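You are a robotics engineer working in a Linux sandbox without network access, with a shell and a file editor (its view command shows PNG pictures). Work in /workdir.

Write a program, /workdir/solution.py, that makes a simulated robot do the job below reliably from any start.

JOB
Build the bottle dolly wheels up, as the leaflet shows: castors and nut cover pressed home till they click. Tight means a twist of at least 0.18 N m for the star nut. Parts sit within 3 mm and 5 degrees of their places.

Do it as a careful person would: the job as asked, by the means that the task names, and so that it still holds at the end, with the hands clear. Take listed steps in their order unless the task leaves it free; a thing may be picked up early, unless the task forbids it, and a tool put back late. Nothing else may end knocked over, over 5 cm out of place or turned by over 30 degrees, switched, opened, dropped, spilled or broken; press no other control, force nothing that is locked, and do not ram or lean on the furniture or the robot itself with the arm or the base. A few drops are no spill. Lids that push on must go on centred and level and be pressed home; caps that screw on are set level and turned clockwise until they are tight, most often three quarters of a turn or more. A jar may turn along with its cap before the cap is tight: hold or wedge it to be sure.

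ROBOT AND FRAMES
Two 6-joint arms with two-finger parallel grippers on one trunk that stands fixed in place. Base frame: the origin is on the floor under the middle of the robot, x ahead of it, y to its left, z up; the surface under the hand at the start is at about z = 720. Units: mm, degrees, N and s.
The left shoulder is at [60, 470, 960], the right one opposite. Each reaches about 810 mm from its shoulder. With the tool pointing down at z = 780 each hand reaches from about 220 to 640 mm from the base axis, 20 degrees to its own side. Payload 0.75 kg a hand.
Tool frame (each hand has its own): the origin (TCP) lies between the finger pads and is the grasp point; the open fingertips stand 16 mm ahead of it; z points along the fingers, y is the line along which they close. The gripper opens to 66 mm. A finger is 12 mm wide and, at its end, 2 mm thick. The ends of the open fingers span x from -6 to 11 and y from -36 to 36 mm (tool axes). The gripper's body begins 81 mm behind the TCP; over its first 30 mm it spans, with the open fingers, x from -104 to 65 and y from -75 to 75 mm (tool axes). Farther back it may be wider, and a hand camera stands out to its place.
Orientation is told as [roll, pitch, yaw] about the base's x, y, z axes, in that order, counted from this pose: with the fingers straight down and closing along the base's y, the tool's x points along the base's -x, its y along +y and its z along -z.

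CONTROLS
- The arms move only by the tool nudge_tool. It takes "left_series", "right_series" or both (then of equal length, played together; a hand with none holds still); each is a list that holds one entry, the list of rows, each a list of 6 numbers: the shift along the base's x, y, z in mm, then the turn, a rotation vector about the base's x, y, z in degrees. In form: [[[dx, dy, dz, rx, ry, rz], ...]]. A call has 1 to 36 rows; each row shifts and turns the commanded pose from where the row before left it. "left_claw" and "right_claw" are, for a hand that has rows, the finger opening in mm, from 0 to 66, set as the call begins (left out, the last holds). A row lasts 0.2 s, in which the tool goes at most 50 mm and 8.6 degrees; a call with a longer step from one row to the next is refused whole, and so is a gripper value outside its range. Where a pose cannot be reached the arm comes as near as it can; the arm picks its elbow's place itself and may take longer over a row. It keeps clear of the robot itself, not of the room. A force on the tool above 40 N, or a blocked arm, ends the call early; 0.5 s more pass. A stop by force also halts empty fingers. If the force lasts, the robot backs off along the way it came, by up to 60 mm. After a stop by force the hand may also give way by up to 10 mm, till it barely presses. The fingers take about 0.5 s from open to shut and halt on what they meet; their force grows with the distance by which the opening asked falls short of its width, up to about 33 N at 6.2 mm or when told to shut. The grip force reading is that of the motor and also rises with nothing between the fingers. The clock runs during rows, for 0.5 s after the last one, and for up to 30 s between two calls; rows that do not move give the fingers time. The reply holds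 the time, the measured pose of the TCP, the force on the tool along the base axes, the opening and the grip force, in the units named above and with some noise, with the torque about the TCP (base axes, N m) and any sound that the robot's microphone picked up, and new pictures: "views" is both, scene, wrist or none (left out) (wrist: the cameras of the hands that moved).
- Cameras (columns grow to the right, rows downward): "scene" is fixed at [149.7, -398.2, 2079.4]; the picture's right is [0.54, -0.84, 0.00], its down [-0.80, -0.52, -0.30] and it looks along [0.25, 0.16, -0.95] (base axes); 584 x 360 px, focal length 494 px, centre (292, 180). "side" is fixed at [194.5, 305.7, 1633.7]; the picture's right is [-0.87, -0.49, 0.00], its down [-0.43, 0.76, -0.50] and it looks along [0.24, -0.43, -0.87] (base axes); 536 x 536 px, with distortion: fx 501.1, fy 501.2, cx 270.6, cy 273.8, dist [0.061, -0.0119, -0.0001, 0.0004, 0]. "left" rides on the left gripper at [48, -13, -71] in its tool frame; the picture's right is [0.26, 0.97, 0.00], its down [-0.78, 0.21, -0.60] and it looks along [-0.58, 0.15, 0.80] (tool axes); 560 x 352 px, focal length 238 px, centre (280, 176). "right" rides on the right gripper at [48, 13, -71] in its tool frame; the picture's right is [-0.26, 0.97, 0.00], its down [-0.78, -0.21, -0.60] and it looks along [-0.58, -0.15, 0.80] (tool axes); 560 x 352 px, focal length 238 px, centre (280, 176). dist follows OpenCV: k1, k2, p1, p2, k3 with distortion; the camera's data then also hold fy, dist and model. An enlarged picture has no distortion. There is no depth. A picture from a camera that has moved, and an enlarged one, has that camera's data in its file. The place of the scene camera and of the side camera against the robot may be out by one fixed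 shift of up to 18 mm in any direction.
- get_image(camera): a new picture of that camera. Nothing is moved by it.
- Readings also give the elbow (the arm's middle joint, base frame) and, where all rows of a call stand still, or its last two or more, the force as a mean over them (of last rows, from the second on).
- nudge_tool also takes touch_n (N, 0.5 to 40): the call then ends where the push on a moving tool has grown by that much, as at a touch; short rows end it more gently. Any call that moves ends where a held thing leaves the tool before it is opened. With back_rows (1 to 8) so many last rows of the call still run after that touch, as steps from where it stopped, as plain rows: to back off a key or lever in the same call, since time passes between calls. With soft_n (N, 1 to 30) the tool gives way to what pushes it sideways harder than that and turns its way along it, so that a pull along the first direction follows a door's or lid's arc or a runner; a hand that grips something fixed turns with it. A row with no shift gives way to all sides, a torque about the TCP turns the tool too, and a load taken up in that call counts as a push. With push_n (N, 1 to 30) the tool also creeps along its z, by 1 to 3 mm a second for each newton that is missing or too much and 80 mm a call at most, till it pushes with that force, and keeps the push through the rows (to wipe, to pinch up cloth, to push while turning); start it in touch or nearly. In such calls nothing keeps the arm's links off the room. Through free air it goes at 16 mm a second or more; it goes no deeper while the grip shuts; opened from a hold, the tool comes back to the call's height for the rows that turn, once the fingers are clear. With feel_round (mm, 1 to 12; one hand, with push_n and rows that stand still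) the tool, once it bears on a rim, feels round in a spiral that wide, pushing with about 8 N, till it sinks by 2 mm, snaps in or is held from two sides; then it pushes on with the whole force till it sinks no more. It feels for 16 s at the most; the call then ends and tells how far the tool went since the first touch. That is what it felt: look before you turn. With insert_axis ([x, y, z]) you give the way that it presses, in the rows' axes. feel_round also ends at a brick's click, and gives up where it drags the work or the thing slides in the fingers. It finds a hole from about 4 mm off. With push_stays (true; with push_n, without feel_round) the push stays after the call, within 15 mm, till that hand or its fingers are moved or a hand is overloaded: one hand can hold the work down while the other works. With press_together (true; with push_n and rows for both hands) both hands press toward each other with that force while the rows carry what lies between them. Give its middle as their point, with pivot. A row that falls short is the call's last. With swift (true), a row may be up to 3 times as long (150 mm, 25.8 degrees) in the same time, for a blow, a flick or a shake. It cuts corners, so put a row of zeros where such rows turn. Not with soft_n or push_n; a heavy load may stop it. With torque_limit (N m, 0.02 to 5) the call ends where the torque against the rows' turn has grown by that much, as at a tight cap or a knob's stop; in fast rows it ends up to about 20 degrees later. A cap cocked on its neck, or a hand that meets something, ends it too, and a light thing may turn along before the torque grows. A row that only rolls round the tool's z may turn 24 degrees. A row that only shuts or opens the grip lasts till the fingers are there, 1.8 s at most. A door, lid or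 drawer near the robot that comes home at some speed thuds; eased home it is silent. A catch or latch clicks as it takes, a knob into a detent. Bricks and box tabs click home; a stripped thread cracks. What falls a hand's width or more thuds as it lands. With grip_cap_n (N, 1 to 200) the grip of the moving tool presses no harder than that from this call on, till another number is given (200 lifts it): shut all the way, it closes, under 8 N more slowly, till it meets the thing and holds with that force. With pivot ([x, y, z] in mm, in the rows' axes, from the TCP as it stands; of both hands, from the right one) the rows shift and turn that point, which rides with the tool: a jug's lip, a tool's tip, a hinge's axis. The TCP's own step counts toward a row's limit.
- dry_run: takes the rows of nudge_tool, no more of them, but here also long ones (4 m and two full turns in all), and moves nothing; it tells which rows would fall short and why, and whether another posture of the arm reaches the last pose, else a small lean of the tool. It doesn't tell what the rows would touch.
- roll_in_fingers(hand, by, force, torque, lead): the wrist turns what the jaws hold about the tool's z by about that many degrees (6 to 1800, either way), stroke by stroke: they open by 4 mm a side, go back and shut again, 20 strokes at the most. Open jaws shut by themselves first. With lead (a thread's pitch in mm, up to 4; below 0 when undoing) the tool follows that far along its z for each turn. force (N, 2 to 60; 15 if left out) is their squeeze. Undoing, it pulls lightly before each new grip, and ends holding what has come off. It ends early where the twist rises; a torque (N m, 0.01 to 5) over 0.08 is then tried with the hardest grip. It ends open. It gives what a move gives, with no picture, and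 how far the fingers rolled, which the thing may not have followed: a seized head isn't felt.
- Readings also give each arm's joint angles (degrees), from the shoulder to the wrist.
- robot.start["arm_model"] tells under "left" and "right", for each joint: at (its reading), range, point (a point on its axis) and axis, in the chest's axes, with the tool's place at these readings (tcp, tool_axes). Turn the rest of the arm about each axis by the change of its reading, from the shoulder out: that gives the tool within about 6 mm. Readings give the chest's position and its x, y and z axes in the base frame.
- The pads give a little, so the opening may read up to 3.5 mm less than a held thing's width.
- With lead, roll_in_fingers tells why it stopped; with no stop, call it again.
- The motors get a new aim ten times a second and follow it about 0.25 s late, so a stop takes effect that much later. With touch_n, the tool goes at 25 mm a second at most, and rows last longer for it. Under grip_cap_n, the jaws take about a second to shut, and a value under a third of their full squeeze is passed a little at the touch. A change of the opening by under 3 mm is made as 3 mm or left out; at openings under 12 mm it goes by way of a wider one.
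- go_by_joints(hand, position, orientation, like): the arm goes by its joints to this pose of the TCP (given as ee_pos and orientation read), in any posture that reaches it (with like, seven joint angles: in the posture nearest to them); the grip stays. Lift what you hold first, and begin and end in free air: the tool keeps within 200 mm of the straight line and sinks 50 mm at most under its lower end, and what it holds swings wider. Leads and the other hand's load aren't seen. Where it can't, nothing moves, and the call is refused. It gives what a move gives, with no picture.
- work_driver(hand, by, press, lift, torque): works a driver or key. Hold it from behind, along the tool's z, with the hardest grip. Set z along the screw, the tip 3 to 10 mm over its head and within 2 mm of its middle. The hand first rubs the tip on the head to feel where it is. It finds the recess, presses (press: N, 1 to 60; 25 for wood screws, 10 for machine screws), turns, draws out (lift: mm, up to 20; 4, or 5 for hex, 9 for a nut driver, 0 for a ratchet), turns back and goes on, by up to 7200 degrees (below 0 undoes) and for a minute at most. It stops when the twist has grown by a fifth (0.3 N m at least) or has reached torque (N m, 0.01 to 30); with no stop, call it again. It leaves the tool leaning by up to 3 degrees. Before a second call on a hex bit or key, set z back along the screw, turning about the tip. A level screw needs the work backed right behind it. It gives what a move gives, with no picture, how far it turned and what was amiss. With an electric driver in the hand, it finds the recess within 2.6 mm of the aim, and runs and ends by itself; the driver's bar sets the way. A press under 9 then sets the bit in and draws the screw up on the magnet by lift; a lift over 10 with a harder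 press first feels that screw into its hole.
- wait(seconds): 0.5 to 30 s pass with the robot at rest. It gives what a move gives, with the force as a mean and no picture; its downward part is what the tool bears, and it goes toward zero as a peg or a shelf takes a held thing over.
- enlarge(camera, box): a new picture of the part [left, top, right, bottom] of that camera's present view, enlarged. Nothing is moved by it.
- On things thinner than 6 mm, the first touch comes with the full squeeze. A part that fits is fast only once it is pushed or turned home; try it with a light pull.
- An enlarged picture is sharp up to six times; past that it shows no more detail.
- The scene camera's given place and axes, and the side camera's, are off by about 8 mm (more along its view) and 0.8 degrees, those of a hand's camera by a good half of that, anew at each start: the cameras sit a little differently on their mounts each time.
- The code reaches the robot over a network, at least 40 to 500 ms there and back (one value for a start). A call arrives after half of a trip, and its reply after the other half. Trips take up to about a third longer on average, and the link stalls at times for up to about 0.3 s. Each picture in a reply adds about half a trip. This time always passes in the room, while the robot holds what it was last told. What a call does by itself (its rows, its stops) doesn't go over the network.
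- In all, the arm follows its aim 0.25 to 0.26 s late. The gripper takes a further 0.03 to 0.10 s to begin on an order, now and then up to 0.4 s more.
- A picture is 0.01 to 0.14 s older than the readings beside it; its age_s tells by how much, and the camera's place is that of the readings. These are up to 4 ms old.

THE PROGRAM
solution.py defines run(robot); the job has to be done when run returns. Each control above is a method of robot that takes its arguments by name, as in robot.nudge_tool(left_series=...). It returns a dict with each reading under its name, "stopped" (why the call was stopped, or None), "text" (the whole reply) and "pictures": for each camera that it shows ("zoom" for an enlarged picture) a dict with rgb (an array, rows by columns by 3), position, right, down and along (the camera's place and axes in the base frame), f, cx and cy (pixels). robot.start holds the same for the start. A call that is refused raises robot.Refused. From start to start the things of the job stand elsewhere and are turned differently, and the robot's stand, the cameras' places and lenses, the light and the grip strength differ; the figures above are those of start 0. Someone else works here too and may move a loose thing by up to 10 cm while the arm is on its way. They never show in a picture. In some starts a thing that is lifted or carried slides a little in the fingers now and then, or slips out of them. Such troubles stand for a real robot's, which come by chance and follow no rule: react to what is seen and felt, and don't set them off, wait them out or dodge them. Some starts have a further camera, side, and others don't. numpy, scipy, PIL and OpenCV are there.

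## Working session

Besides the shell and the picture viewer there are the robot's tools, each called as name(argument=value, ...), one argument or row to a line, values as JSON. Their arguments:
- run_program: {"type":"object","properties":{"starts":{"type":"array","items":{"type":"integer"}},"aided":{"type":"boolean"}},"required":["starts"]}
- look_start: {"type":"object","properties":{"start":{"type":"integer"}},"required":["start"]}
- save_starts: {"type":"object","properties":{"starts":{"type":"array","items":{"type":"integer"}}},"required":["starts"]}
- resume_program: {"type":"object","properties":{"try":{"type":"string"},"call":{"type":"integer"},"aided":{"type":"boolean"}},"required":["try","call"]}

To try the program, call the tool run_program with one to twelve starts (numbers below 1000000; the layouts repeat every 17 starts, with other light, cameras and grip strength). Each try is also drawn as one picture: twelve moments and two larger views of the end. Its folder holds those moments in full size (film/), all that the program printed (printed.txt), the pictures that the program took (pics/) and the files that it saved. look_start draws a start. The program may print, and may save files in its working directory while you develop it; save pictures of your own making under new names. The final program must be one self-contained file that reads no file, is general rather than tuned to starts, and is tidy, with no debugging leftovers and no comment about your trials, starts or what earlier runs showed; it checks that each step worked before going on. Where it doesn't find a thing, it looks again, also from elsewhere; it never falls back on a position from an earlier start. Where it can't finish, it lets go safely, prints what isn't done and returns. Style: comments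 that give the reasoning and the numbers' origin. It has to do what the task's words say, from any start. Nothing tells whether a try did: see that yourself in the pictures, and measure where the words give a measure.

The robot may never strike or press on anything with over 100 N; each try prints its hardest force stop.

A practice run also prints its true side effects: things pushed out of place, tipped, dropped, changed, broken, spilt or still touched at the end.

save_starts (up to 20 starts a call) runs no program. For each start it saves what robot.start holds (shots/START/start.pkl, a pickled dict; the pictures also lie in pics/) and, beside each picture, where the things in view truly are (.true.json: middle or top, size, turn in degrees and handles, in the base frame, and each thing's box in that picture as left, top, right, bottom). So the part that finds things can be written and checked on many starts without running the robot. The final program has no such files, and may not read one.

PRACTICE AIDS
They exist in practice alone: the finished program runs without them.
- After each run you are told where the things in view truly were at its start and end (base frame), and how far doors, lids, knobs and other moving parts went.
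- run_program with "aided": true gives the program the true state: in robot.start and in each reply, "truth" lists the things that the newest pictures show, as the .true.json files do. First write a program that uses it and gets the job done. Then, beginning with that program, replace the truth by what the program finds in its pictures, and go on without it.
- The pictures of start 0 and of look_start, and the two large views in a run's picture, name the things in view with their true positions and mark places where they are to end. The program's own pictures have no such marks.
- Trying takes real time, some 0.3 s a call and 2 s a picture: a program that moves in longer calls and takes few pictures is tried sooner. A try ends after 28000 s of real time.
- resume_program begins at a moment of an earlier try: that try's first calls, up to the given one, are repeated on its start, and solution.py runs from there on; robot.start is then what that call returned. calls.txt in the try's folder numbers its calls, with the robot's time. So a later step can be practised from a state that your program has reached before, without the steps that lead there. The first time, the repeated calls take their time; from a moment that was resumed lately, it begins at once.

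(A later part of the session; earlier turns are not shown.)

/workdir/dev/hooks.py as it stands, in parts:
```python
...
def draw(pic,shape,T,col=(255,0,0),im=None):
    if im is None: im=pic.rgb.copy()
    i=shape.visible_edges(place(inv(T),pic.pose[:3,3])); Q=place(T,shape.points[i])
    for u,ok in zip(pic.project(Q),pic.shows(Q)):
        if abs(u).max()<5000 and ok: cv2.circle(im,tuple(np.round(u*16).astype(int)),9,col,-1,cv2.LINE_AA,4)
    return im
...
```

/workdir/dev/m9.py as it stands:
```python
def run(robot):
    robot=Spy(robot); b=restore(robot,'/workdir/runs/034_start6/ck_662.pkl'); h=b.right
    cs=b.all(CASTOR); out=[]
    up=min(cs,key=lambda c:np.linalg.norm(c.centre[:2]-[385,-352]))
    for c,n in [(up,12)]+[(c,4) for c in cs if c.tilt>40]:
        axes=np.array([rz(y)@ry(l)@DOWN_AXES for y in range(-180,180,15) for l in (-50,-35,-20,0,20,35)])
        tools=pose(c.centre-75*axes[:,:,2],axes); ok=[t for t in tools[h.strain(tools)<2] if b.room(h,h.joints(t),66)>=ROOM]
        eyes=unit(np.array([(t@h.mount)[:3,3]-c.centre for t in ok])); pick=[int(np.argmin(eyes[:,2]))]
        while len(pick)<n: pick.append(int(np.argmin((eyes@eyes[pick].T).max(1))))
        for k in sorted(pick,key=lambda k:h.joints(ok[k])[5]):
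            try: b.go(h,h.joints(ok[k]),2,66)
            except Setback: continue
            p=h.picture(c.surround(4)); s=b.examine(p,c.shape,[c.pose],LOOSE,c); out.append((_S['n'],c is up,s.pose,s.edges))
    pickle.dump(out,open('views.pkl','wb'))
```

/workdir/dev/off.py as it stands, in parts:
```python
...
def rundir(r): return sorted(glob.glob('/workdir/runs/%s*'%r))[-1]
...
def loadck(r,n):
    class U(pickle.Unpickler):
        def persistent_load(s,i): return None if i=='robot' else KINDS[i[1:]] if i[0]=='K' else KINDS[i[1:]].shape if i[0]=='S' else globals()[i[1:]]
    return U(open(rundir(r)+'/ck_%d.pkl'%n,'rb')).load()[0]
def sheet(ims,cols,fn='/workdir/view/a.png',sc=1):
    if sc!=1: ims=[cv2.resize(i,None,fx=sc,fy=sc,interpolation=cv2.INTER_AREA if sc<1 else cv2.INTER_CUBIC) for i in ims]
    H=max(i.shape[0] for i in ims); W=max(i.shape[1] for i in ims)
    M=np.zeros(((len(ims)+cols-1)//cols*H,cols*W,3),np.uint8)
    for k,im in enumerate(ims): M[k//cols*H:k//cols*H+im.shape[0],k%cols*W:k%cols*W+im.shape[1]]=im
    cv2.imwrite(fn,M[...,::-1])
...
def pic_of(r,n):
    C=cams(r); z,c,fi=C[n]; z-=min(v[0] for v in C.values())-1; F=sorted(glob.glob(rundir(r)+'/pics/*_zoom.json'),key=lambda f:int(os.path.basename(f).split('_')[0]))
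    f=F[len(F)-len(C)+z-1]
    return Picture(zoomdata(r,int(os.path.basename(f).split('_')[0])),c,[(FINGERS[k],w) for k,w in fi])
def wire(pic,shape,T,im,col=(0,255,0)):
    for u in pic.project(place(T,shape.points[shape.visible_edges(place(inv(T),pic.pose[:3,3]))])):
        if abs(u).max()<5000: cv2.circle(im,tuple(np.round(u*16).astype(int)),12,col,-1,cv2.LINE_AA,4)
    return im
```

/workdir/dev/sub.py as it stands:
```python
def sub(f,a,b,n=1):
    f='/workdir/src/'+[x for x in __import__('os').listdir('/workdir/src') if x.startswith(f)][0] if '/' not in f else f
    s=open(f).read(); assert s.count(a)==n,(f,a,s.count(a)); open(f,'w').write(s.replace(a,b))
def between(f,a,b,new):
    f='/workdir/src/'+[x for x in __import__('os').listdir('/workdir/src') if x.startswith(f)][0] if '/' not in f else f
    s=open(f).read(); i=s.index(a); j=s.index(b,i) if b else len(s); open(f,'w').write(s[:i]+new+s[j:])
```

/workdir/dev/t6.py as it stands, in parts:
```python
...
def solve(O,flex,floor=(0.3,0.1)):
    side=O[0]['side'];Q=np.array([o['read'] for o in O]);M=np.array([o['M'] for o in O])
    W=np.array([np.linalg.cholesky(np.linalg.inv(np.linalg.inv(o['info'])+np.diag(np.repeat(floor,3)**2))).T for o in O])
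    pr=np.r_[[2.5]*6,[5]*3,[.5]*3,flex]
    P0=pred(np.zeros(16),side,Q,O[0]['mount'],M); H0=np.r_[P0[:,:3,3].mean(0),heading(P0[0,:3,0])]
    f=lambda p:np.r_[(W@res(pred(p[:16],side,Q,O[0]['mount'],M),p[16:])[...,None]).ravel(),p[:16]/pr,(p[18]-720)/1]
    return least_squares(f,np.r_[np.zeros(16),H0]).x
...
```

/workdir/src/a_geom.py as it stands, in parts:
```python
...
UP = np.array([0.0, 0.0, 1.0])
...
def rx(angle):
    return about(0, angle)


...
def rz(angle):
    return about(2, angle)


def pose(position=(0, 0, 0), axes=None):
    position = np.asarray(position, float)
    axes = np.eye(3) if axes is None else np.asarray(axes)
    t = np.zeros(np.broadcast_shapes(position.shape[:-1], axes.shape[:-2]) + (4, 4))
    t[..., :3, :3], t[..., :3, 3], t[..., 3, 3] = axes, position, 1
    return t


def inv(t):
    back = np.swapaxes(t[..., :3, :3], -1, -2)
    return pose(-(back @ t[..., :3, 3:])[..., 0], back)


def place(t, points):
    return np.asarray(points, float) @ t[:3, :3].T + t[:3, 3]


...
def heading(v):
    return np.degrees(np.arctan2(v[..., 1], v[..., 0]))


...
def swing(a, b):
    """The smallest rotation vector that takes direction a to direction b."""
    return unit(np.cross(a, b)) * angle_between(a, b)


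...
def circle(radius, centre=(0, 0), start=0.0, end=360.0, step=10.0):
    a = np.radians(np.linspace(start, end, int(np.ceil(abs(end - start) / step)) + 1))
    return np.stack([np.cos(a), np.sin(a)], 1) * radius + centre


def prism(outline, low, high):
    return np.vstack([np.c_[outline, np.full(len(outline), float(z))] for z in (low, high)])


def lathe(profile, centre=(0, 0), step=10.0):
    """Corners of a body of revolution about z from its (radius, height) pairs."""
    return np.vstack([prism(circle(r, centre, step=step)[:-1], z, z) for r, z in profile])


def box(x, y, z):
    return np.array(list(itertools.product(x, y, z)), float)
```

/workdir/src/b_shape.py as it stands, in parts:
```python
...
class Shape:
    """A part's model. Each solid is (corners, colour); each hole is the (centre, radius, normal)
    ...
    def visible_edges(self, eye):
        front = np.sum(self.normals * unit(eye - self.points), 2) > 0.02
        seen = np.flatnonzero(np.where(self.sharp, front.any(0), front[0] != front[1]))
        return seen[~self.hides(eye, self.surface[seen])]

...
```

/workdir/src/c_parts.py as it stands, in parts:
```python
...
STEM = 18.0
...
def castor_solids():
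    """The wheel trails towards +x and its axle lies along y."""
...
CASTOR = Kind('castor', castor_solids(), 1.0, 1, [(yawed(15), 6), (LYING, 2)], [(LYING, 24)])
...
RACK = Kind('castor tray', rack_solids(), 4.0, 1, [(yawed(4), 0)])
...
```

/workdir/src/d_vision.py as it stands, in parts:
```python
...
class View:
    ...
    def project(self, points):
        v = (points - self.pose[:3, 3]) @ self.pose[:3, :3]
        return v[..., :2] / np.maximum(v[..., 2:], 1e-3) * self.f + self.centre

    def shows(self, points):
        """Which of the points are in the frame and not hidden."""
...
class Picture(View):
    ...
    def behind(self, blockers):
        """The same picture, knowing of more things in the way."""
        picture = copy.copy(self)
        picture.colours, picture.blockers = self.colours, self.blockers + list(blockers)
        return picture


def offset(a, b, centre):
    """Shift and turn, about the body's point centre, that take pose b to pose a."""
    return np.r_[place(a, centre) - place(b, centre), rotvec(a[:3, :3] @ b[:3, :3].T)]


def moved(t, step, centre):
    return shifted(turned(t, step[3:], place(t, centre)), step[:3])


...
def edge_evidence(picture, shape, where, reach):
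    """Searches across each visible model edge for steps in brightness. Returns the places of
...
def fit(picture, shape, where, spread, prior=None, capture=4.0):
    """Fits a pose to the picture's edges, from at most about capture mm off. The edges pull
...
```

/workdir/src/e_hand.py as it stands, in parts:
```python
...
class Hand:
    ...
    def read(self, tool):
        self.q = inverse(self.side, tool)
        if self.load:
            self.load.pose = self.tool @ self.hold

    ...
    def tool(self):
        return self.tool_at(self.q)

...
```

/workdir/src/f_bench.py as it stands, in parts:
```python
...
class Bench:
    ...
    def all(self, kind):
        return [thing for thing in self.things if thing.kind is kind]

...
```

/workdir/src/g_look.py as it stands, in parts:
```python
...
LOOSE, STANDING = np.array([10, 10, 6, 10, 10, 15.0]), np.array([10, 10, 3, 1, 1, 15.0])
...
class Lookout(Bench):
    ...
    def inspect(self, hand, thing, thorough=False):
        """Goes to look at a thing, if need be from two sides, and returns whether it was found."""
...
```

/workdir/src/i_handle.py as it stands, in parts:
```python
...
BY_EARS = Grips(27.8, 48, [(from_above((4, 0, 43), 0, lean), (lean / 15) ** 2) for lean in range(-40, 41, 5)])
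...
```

```bash
cd /workdir; cat > dev/t12.py <<'E'
exec(open('/workdir/dev/off.py').read())
V=pickle.load(open(rundir('036')+'/views.pkl','rb')); ims=[]
for n,up,T,e in V:
    p=pic_of('036',n); print(n,up,'e%.2f'%e,T[:3,3],swing(UP,T[:3,2])[:2],heading(T[:3,0]).round(1),'eye',place(inv(T),p.pose[:3,3]).round(0))
    u=p.project(place(T,CASTOR.shape.centre)).astype(int); im=wire(p,CASTOR.shape,T,(255*(p.rgb/255)**0.6).astype(np.uint8),(255,0,0)); x=np.clip(u[0]-170,0,220)
    ims.append(im[:,x:x+340])
sheet(ims,5)
E
python3 dev/t12.py
```

```text
664 True e0.73 [ 379.76 -352.95  727.67] [-0.7  -0.33] -0.1 eye [ 61. -19. 185.]
666 True e0.82 [ 379.66 -352.13  728.01] [0.54 1.02] -0.5 eye [126. -47. 131.]
668 True e0.69 [ 380.1  -350.79  727.37] [ 1.18 -0.71] -1.1 eye [ -72. -120.   97.]
670 True e0.71 [ 379.01 -352.01  727.95] [0.81 0.93] -0.3 eye [ 66. -79. 159.]
672 True e0.65 [ 379.69 -351.85  727.37] [ 0.39 -0.14] -1.0 eye [  28. -124.  128.]
674 True e0.73 [ 380.65 -351.34  727.59] [ 1.13 -1.86] -1.1 eye [-45. -75. 160.]
676 True e0.83 [ 379.61 -351.93  728.06] [-0.05 -0.42] -0.2 eye [ -3.  -8. 188.]
678 True e0.79 [ 381.46 -352.42  727.35] [ 0.12 -3.5 ] -0.2 eye [-79.  -8. 163.]
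680 True e0.66 [ 379.31 -353.21  727.89] [-1.24 -0.42] 0.5 eye [-42.  78. 157.]
682 True e0.78 [ 379.49 -350.77  727.59] [0.71 0.  ] -0.1 eye [ 28. 127. 127.]
684 True e0.73 [ 379.54 -352.45  727.93] [-0.71  0.37] -0.3 eye [ 90.  57. 157.]
686 True e0.70 [ 379.42 -353.03  727.79] [-0.93 -0.24] -0.0 eye [-118.   55.   98.]
688 False e0.40 [ 494.6  -284.92  736.52] [-44.66  65.68] 29.6 eye [-110.  -69.  -47.]
690 False e0.37 [ 491.36 -283.79  740.05] [-36.39  71.99] 67.6 eye [-93.  87. -48.]
692 False e0.17 [ 495.98 -291.07  737.96] [-39.48  60.93] 39.7 eye [-35. 155.  75.]
694 False e0.74 [ 490.97 -286.96  736.81] [-38.81  65.17] 51.5 eye [-122.   11.  122.]
697 False e0.77 [ 497.43 -399.71  738.71] [-68.28  52.92] -35.8 eye [ -24. -153.   26.]
699 False e0.50 [ 498.2  -397.24  738.7 ] [-68.18  58.61] -40.6 eye [-126.  -71.  -15.]
701 False e0.69 [ 497.06 -399.87  738.28] [-68.26  52.47] -35.6 eye [ -92. -113.   81.]
703 False e0.74 [ 504.82 -404.84  732.76] [-72.34  35.39] -21.5 eye [-86.   1. 166.]
```

View /workdir/view/a.png

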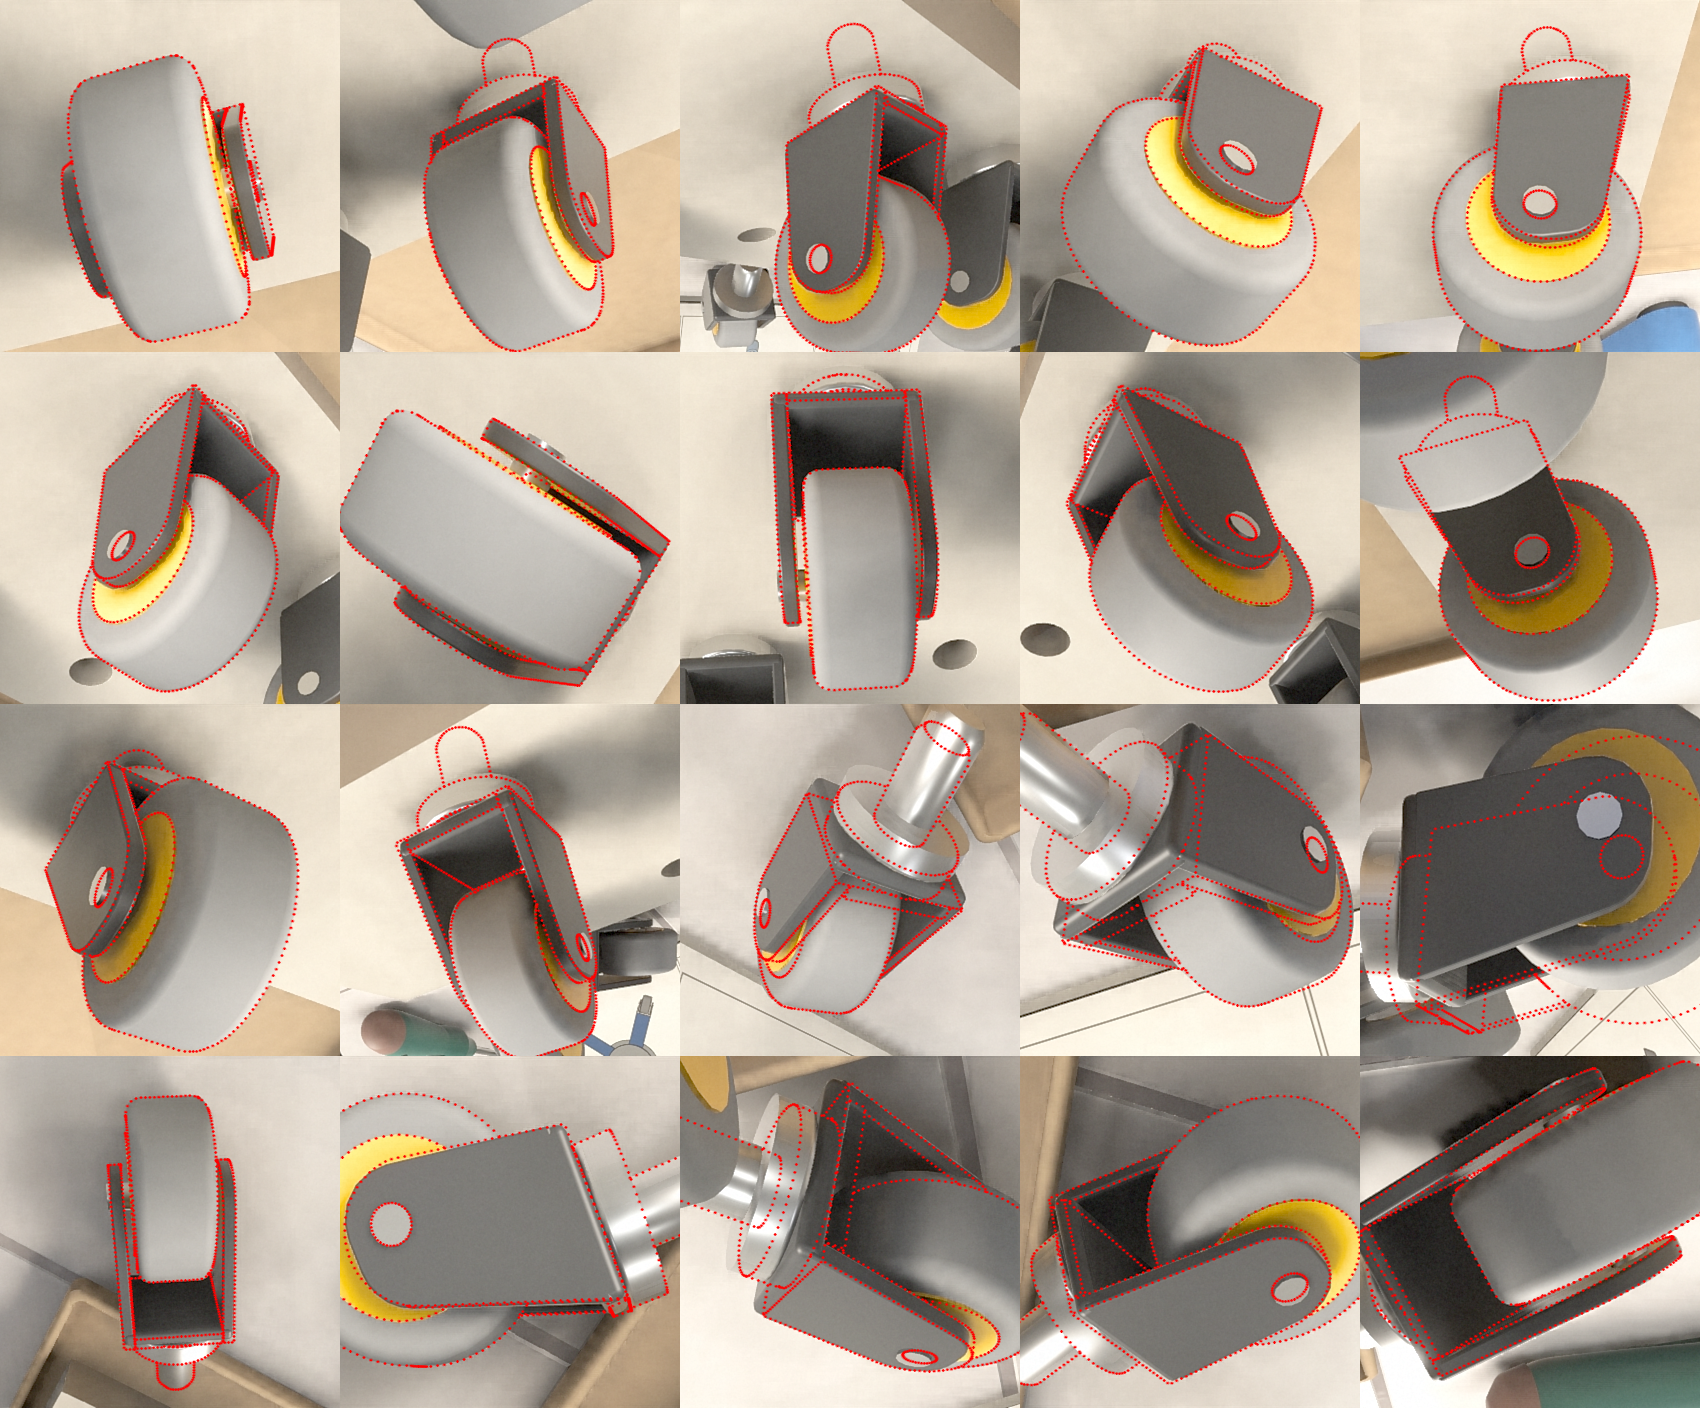

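```bash
cd /workdir; cat > dev/t12.py <<'E'
exec(open('/workdir/dev/off.py').read())
sheet([(255*(pic_of('036',n).rgb/255)**0.7).astype(np.uint8) for n in (688,690,697,699,678,694)],3,sc=1)
E
python3 dev/t12.py; sed -n 1,200p dev/v0.py | tail -30
```

```text
    from scipy.spatial import cKDTree
    par=dict(par)
    for rd in range(rounds):
        sh=make(**par); alt={k:make(**{**par,k:par[k]+0.15}) for k in free}
        H=np.eye(len(free))*0.3; g=np.zeros(len(free)); scs=[]; mv={}
        for k,a in alt.items():
            d,j=cKDTree(np.c_[a.points,a.normals.sum(0)*2]).query(np.c_[sh.points,sh.normals.sum(0)*2]); v=a.points[j]-sh.points
            v-=a.tangents[j]*(v*a.tangents[j]).sum(1)[:,None]; v[np.linalg.norm(v,axis=1)>0.5]=0; mv[k]=v/0.15
        for o in obs:
            pic=o[0]; s_=fit(pic,sh,o[1],spread,capture=1.5); o[1]=T=s_.pose; scs.append(s_.edges)
            i=sh.visible_edges(place(inv(T),pic.pose[:3,3])); i=i[pic.shows(place(T,sh.points[i]))]
            off,s,J,ln,_=edge_evidence(pic,sh,T,8)
            D=np.stack([(J[:,:3]*(mv[k][i]@T[:3,:3].T)).sum(1) for k in free],1)
            w=s*np.exp(-0.5*(off/sg)**2); W=w.sum(1); tg=(w*off).sum(1)/(W+1e-9); W=W/(W+0.3)
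            Q=np.linalg.solve(J.T@(J*W[:,None])+np.eye(6)*1e-2,J.T@(np.c_[D,tg]*W[:,None])); E=np.c_[D,tg]-J@Q
            H+=E[:,:-1].T@(E[:,:-1]*W[:,None]); g+=E[:,:-1].T@(W*E[:,-1])
        x=np.clip(np.linalg.solve(H,g),-1,1)
        for k,v in zip(free,x): par[k]+=v
    print('score',np.round(scs,2)); print({k:(round(float(par[k]),2),round(float(e),2)) for k,e in zip(free,np.sqrt(np.diag(np.linalg.inv(H))))})
    return par
SIDE=pose(axes=rx(90))
def mk_castor(sr=5,sl=18,cr=12,cz=23,x0=-12,x1=12,bz=26,hw=14,iw=11.5,wx=10,wz=52,er=9,wr=20,ww=9,wb=3,yr=13,ex=10,ez=51,ar=3,tc=1.0):
    S=[(lathe([(sr-tc,0),(sr,1.5),(sr,sl)],step=20),'steel'),(lathe([(cr,sl),(cr,cz)],step=15),'steel')]
    out=np.vstack([circle(er,(ex,ez),0,180,15),[(x0,cz),(x1,cz)]])
    S+=[(place(SIDE,prism(out,s*iw,s*hw)),'dark') for s in(1,-1)]
    S.append((box((x0,x1),(-iw,iw),(cz,bz)),'dark'))
    a=np.radians([0,22,45,68,90]); prof=[(wr-wb+wb*np.cos(t),s*(ww-wb+wb*np.sin(t))) for t in a for s in(1,-1)]
    S.append((place(SIDE,lathe(prof,(wx,wz))),'tyre'))
    S.append((place(SIDE,lathe([(yr,-ww-0.25),(yr,ww+0.25)],(wx,wz))),'yellow'))
    return Shape(S,[((wx,s*hw,wz),ar,(0,s,0)) for s in(1,-1)],spacing=1)
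```

View /workdir/view/a.png

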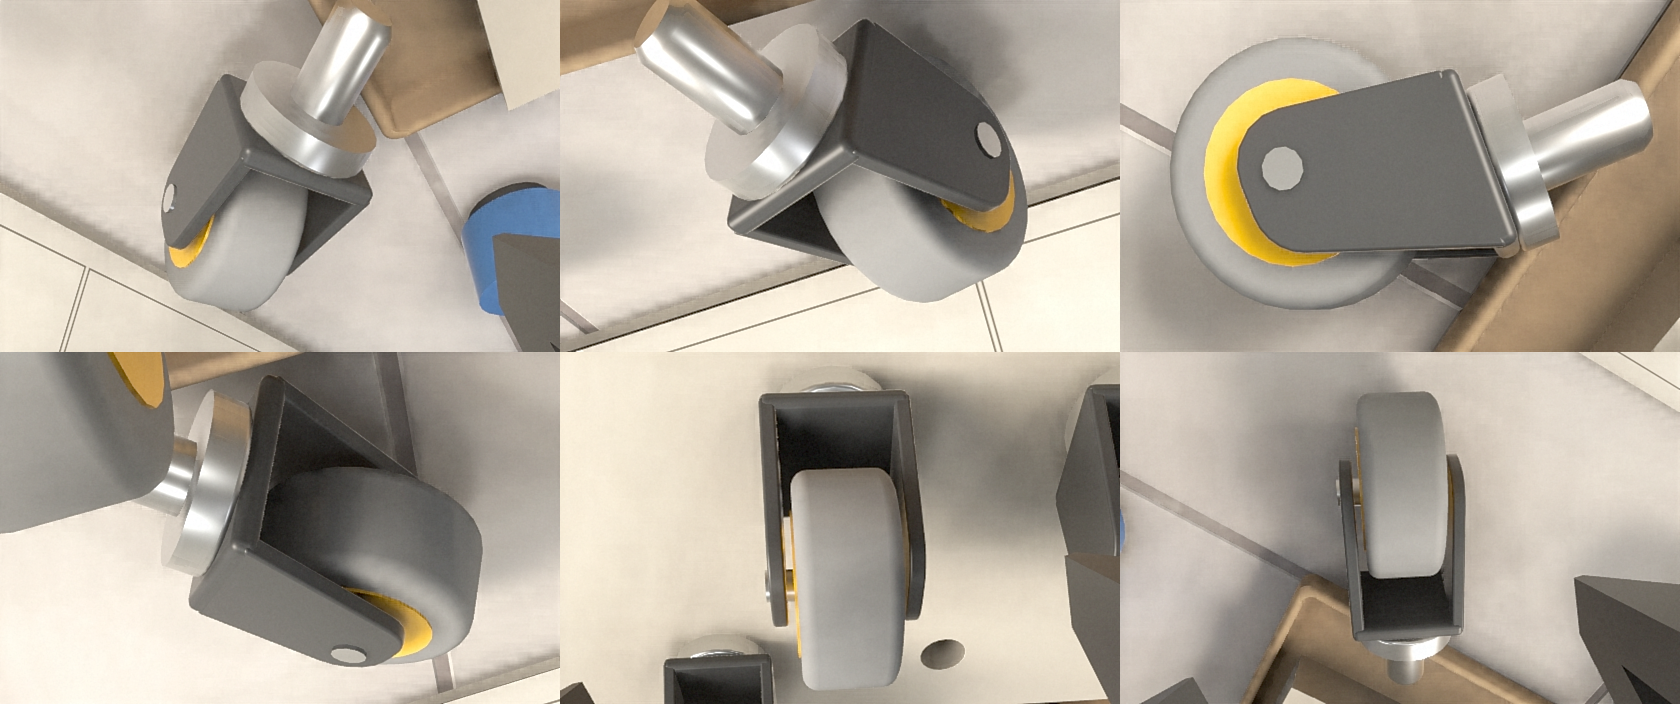

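```bash
cd /workdir; cat > dev/t13.py <<'E'
exec(open('/workdir/dev/off.py').read())
SIDE=pose(axes=rx(90))
def mk(z0=0,sr=5.4,tc=1,cr=12.9,cz=23,fz=24,x0=-12.4,x1=13,bz=27,hw=13.9,iw=11.1,wx=9.9,wz=52,er=10.6,wr=20,ww=9.1,wb=3.2,yr=13.4,ex=7.7,ez=49,ar=3,ah=14.5,yw=9.4):
    S=[(lathe([(sr-tc,z0),(sr,z0+1.5),(sr,18)],step=20),'steel'),(lathe([(cr,18),(cr,cz)],step=15),'steel')]
    out=np.vstack([circle(er,(ex,ez),0,180,15),[(x0,fz),(x1,fz)]])
    S+=[(place(SIDE,prism(out,s*iw,s*hw)),'dark') for s in(1,-1)]
    S.append((box((x0,x1),(-iw,iw),(fz,bz)),'dark'))
    a=np.radians([0,22,45,68,90]); prof=[(wr-wb+wb*np.cos(t),s*(ww-wb+wb*np.sin(t))) for t in a for s in(1,-1)]
    S.append((place(SIDE,lathe(prof,(wx,wz))),'tyre'))
    S.append((place(SIDE,lathe([(yr,-yw),(yr,yw)],(wx,wz))),'yellow'))
    S.append((place(SIDE,lathe([(ar,-ah),(ar,ah)],(wx,wz),30)),'steel'))
    return Shape(S,[],spacing=1)
import inspect
par={k:v.default for k,v in inspect.signature(mk).parameters.items()}
V=pickle.load(open(rundir('036')+'/views.pkl','rb')); obs=[]
b=loadck('034_start6',662); rack=b.all(RACK)[0]
T1=[v[2] for v in V if v[0]==694][0]; T2=[v[2] for v in V if v[0]==697][0]
for n,up,T,e in V:
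    p=pic_of('036',n)
    if up:
        T=pose([379.6,-352,727.7],rz(-0.4)); p=p.behind([(Shape([(box((-60,60),(-60,60),(-10,17.9)),'wood')],spacing=20),T)])
    else: T=T1 if n<696 else T2
    if n==680 or n==682: continue
    s=fit(p,mk(),T,(3,3,3,.01,.01,3) if up else (4,)*6,capture=3); obs.append([p,s.pose,up,n])
h=loadck('035_start6',673).right
p=pic_of('035_start6',673); T=p.pose@inv(h.mount)@h.hold; obs.append([p,moved(T,np.r_[0,0,0,swing(T[:3,2],UP)],np.array([10,0,52.])),True,673])
obs.append([pic_of('035_start6',667),pose([449.4,-383.6,727.5]),True,667])
obs.append([pic_of('035_start6',786),pose([269.5,-30.8,731],rz(162)),True,786])
free=[k for k in par if k not in('wr',)]
for rd in range(6):
    sg=2.0 if rd<3 else 1.2
    sh=mk(**par); alt={k:mk(**{**par,k:par[k]+0.15}) for k in free}
    H=np.eye(len(free))*0.3; g=np.zeros(len(free)); scs=[]; mv={}
    for k,a in alt.items():
        d,j=cKDTree(np.c_[a.points,a.normals.sum(0)*2]).query(np.c_[sh.points,sh.normals.sum(0)*2]); v=a.points[j]-sh.points
        v-=a.tangents[j]*(v*a.tangents[j]).sum(1)[:,None]; v[np.linalg.norm(v,axis=1)>0.5]=0; mv[k]=v/0.15
    for o in obs:
        pic=o[0]; sp=np.array((3,3,3,.01,.01,3) if o[2] else (4,)*6); s_=fit(pic,sh,o[1],sp,capture=1.5); o[1]=T=s_.pose; scs.append(s_.edges)
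        i=sh.visible_edges(place(inv(T),pic.pose[:3,3])); i=i[pic.shows(place(T,sh.points[i]))]
        off,s,J,ln,_=edge_evidence(pic,sh,T,8)
        D=np.stack([(J[:,:3]*(mv[k][i]@T[:3,:3].T)).sum(1) for k in free],1)
        w=s*np.exp(-0.5*(off/sg)**2); W=w.sum(1); tg=(w*off).sum(1)/(W+1e-9); W=W/(W+0.3)
        Q=np.linalg.solve(J.T@(J*W[:,None])+np.diag(1/sp**2),J.T@(np.c_[D,tg]*W[:,None])); E=np.c_[D,tg]-J@Q
        H+=E[:,:-1].T@(E[:,:-1]*W[:,None]); g+=E[:,:-1].T@(W*E[:,-1])
    x=np.clip(np.linalg.solve(H,g),-1,1)
    for k,v in zip(free,x): par[k]+=v*1.3
    print(np.round(scs,2))
print({k:round(float(par[k]),2) for k in par})
sh=mk(**par); ims=[]
for p,T,up,n in obs:
    s=fit(p,sh,T,LOOSE); print(n,'e%.2f'%s.edges,s.pose[:3,3],swing(UP,s.pose[:3,2])[:2],heading(s.pose[:3,0]).round(1))
    if n in(678,673,688,690,697,699,703,786,672): ims.append(draw(p,sh,s.pose,im=(255*(p.rgb/255)**0.7).astype(np.uint8)))
sheet(ims,3)
E
python3 dev/t13.py
```

```text
[0.72 0.74 0.69 0.63 0.66 0.7  0.8  0.71 0.7  0.66 0.69 0.66 0.69 0.71 0.73 0.62 0.69 0.77 0.71 0.78 0.71]
[0.75 0.79 0.73 0.7  0.7  0.7  0.78 0.72 0.73 0.7  0.74 0.72 0.74 0.73 0.73 0.67 0.7  0.77 0.72 0.8  0.71]
[0.74 0.8  0.75 0.72 0.73 0.71 0.78 0.73 0.75 0.71 0.75 0.72 0.77 0.75 0.73 0.68 0.71 0.76 0.72 0.8  0.72]
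[0.74 0.81 0.76 0.73 0.74 0.73 0.78 0.73 0.76 0.72 0.76 0.71 0.77 0.77 0.74 0.67 0.71 0.75 0.66 0.8  0.72]
[0.74 0.82 0.78 0.74 0.76 0.75 0.79 0.74 0.77 0.72 0.76 0.72 0.78 0.78 0.75 0.68 0.73 0.76 0.7  0.8  0.72]
[0.73 0.82 0.78 0.75 0.76 0.76 0.81 0.76 0.78 0.73 0.76 0.72 0.78 0.79 0.76 0.67 0.73 0.74 0.72 0.8  0.72]
{'z0': 0.03, 'sr': 5.51, 'tc': 1.17, 'cr': 13.05, 'cz': 23.59, 'fz': 24.55, 'x0': -12.14, 'x1': 13.33, 'bz': 27.55, 'hw': 13.81, 'iw': 11.09, 'wx': 9.92, 'wz': 51.84, 'er': 10.53, 'wr': 20.0, 'ww': 9.11, 'wb': 3.15, 'yr': 13.51, 'ex': 7.72, 'ez': 49.14, 'ar': 3.05, 'ah': 14.81, 'yw': 9.45}
664 e0.62 [ 379.55 -349.33  728.19] [ 3.03 -0.03] -0.8
666 e0.83 [ 380.34 -352.48  727.9 ] [0.18 0.12] -0.4
668 e0.78 [ 378.88 -352.37  727.55] [ 0.34 -0.04] -0.6
670 e0.78 [ 379.15 -352.61  727.91] [0.22 0.7 ] -0.2
672 e0.76 [ 379.72 -353.19  727.66] [-0.23 -0.17] -0.7
674 e0.79 [ 379.66 -352.1   727.81] [ 0.44 -0.83] -0.8
676 e0.83 [ 379.1  -352.    728.26] [-0.11  0.12] -0.2
678 e0.77 [ 379.39 -352.67  727.79] [-0.13 -1.25] -0.3
684 e0.80 [ 379.69 -352.04  727.85] [-0.25  0.06] -0.4
686 e0.77 [ 377.95 -352.32  728.01] [-0.63  0.19] -0.2
688 e0.77 [ 490.56 -287.28  735.99] [-38.12  64.89] 50.9
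690 e0.71 [ 490.54 -286.77  736.48] [-38.44  64.76] 50.8
692 e0.77 [ 490.01 -285.4   736.81] [-38.69  65.24] 51.2
694 e0.80 [ 491.13 -286.85  737.  ] [-38.84  65.24] 51.3
697 e0.76 [ 497.4  -399.55  738.32] [-67.95  52.73] -35.7
699 e0.68 [ 497.03 -399.81  737.33] [-68.15  52.04] -35.2
701 e0.73 [ 497.09 -399.7   738.26] [-68.03  52.3 ] -35.4
703 e0.76 [ 498.81 -400.1   736.95] [-69.89  48.49] -32.2
673 e0.78 [ 449.52 -386.31  767.23] [-0.66 -1.2 ] 0.3
667 e0.82 [ 449.66 -383.94  727.6 ] [ 0.15 -0.87] 0.2
786 e0.77 [267.88 -30.21 731.56] [1.03 2.69] 161.9
```

View /workdir/view/a.png

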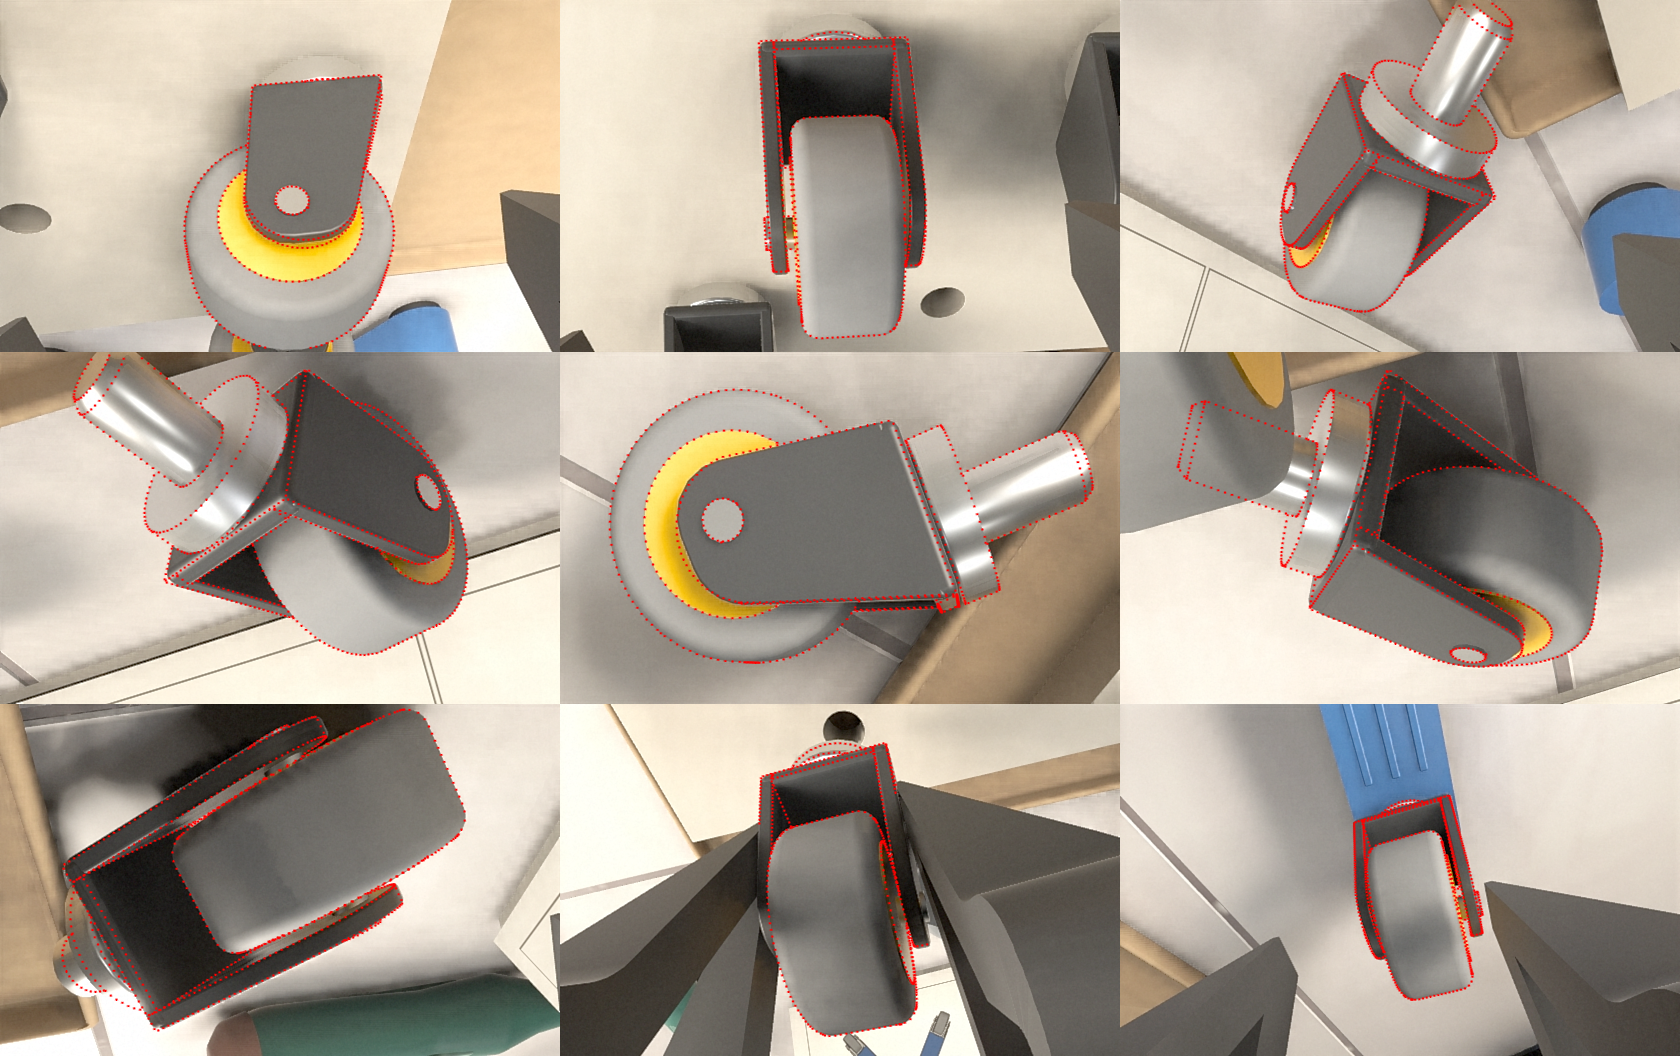

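```bash
cd /workdir; sed -i 's/(-10,17.9)/(-10,16.9)/; s/range(6):/range(8):/; s/sg=2.0 if rd<3/sg=2.0 if rd<2/' dev/t13.py
sed -i 's/^def mk(.*/def mk(z0=0,sr=5.5,tc=1.2,cr=13.05,cz=23.6,fz=24.55,x0=-12.14,x1=13.33,bz=27.55,hw=13.8,iw=11.1,wx=9.92,wz=51.84,er=10.53,wr=20,ww=9.1,wb=3.15,yr=13.5,ex=7.72,ez=49.14,ar=3.05,ah=14.8,yw=9.45):/' dev/t13.py
cat >> dev/t13.py <<'E'
for n in (673,676,681,686,692,696,700,717,743,749,769,780):
    p=pic_of('035_start6',n); tool=p.pose@inv(h.mount); G=inv(BY_EARS.tools[8])
    s=fit(p,sh,tool@G,(3,3,3,4,4,4)); H=inv(tool)@s.pose; print(n,'e%.2f'%s.edges,offset(H,G,np.zeros(3)))
E
python3 dev/t13.py | tail -35
```

```text
[0.73 0.8  0.74 0.76 0.73 0.75 0.82 0.78 0.8  0.76 0.76 0.73 0.77 0.82 0.75 0.67 0.74 0.8  0.77 0.81 0.73]
{'z0': 0.07, 'sr': 5.5, 'tc': 1.19, 'cr': 12.98, 'cz': 23.65, 'fz': 25.04, 'x0': -11.95, 'x1': 13.58, 'bz': 27.67, 'hw': 13.83, 'iw': 11.06, 'wx': 10.04, 'wz': 51.93, 'er': 10.46, 'wr': 20.0, 'ww': 9.1, 'wb': 3.13, 'yr': 13.51, 'ex': 7.83, 'ez': 49.31, 'ar': 3.05, 'ah': 14.8, 'yw': 9.49}
664 e0.59 [ 375.42 -348.33  728.56] [4.2  4.21] -0.0
666 e0.80 [ 380.37 -352.61  727.69] [ 0.03 -0.11] -0.3
668 e0.75 [ 378.5  -352.73  727.47] [0.06 0.14] -0.6
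670 e0.77 [ 379.4  -352.95  727.72] [-0.14  0.27] -0.2
672 e0.74 [ 379.51 -353.69  727.67] [-0.49 -0.06] -0.6
674 e0.76 [ 379.08 -352.47  727.76] [ 0.07 -0.31] -0.7
676 e0.84 [ 378.92 -352.04  728.21] [-0.16  0.18] -0.2
678 e0.78 [ 378.31 -352.73  727.77] [-0.22 -0.08] -0.4
684 e0.79 [ 379.6  -351.9   727.68] [-0.09 -0.02] -0.5
686 e0.79 [ 378.41 -352.32  727.87] [-0.67 -0.58] -0.4
688 e0.76 [ 490.51 -287.59  736.23] [-38.4   64.81] 51.1
690 e0.74 [ 490.33 -286.67  736.64] [-38.21  64.94] 50.8
692 e0.77 [ 489.95 -285.52  736.81] [-38.45  65.37] 51.1
694 e0.82 [ 491.06 -286.88  736.84] [-38.56  64.83] 50.8
697 e0.76 [ 497.4  -399.59  738.45] [-68.47  52.69] -35.7
699 e0.67 [ 496.82 -399.74  737.59] [-68.23  52.35] -35.5
701 e0.74 [ 497.04 -399.82  738.19] [-68.19  52.25] -35.4
703 e0.73 [ 499.45 -400.82  736.43] [-70.34  46.71] -30.7
673 e0.78 [ 449.19 -386.26  767.14] [-0.62 -1.05] 0.2
667 e0.81 [ 448.73 -383.95  727.6 ] [0.15 0.04] 0.2
786 e0.77 [267.82 -30.22 731.36] [1.04 2.86] 162.0
673 e0.80 [ 1.13 -0.61 -0.51  0.19  1.52 -0.59]
676 e0.75 [-2.6  -0.9   0.11  0.54 -2.68 -0.66]
681 e0.75 [-2.56 -0.88  0.11  0.52 -2.63 -0.68]
686 e0.69 [-2.64 -0.85  0.07  0.48 -2.76 -0.62]
692 e0.77 [-2.59 -0.85  0.08  0.51 -2.7  -0.72]
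696 e0.76 [-2.46 -0.89  0.04  0.54 -2.54 -0.79]
700 e0.76 [-2.41 -0.87  0.04  0.51 -2.5  -0.78]
717 e0.76 [-2.5  -0.82  0.04  0.47 -2.62 -0.74]
743 e0.70 [-2.69 -0.84  0.08  0.47 -2.84 -0.67]
749 e0.76 [-2.44 -0.91  0.05  0.55 -2.52 -0.77]
769 e0.77 [-2.38 -0.88 -0.02  0.5  -2.47 -0.79]
780 e0.77 [-4.09 -1.37 -0.37  1.49 -5.45 -0.81]
```

```bash
cd /workdir; grep -E "TRUE.*wheel" runs/035_start6/dev.log | cut -c1-170
python3 - <<'E'
exec(open('/workdir/dev/sub.py').read())
between('c_','def castor_solids','def tray_solids','''def castor_solids():
    """The wheel trails towards +x and its axle lies along y."""
    axle = (10, 52)
    ear = np.vstack([circle(10.5, (7.8, 49.3), 0, 180, 15), [(-12, 25), (13.6, 25)]])
    tread = [(16.9 + 3.1 * np.cos(a), side * (6 + 3.1 * np.sin(a)))
             for a in np.radians([0, 22, 45, 68, 90]) for side in (1, -1)]
    sideways = [(prism(ear, 11.1, 13.8), 'dark'), (prism(ear, -11.1, -13.8), 'dark'),
                (lathe(tread, axle), 'tyre'), (lathe([(13.5, -9.5), (13.5, 9.5)], axle), 'yellow'),
                (lathe([(3, -14.8), (3, 14.8)], axle, 30), 'steel')]
    solids = [(corners @ rx(90).T, paint) for corners, paint in sideways]
    return solids + [(lathe([(4.3, 0), (5.5, 1.5), (5.5, STEM)], step=20), 'steel'),
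                     (lathe([(13, STEM), (13, 23.6)], step=15), 'steel'),
                     (box((-12, 13.6), (-11.1, 11.1), (25, 27.7)), 'dark')], []


''')
E
cat > dev/t12.py <<'E'
exec(open('/workdir/dev/off.py').read())
h=loadck('035_start6',673).right; ims=[]
for n in (673,692,769,780,786,791):
    p=pic_of('035_start6',n); tool=p.pose@inv(h.mount); G=inv(BY_EARS.tools[8])
    T=tool@G if n<785 else pose([269.5,-30.8,731],rz(162))
    s=fit(p,CASTOR.shape,T,(3,3,3,4,4,4)); print(n,'e%.2f'%s.edges,s.pose[:3,3],'z',s.pose[:3,2]*57.3,'axle',place(s.pose,(10,0,52)),s.pose[:3,1]*57.3)
    ims.append(draw(p,CASTOR.shape,s.pose,im=(255*(p.rgb/255)**0.6).astype(np.uint8))[:,150:430])
sheet(ims,3,sc=2)
E
python3 dev/t12.py
```

```text
[674 963] TRUE fifth castor wheel [462.0, -384.0, 818.0] turns [0.0, -1.0, 0.0] [462.0, -384.0, 818.0] -0.1 [0.0, 360.0]
[674 963] TRUE second castor wheel [392.0, -352.0, 778.0] turns [-0.01, -1.0, 0.0] [392.0, -352.0, 778.0] 0.0 [0.0, 360.0]
[771 1082] TRUE fifth castor wheel [261.0, -24.0, 790.0] turns [0.32, 0.95, -0.02] [261.0, -24.0, 790.0] -0.1 [0.0, 360.0]
[782 1094] TRUE fifth castor wheel [261.0, -28.0, 781.0] turns [0.3, 0.95, -0.01] [261.0, -28.0, 781.0] -4.4 [0.0, 360.0]
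673 e0.80 [ 448.7  -386.15  767.09] z [-0.24  0.47 57.3 ] axle [ 458.49 -385.69  819.13] [-0.26 57.3  -0.47]
692 e0.77 [269.75 -29.9  750.3 ] z [ 0.73  0.31 57.29] axle [260.81 -26.81 802.4 ] [-16.08 -54.99   0.5 ]
769 e0.76 [268.67 -27.62 740.74] z [ 1.31  0.76 57.28] axle [260.37 -23.76 792.89] [-18.12 -54.35   1.14]
780 e0.77 [266.47 -30.05 730.57] z [ 3.92 -0.73 57.16] axle [260.52 -27.71 783.14] [-17.24 -54.64   0.48]
786 e0.77 [267.89 -30.2  731.36] z [ 2.75 -1.06 57.22] axle [260.89 -28.06 783.8 ] [-17.81 -54.46  -0.15]
791 e0.81 [269.83 -30.76 730.79] z [ 0.33 -0.3  57.3 ] axle [260.61 -27.98 782.86] [-17.54 -54.55  -0.19]
```

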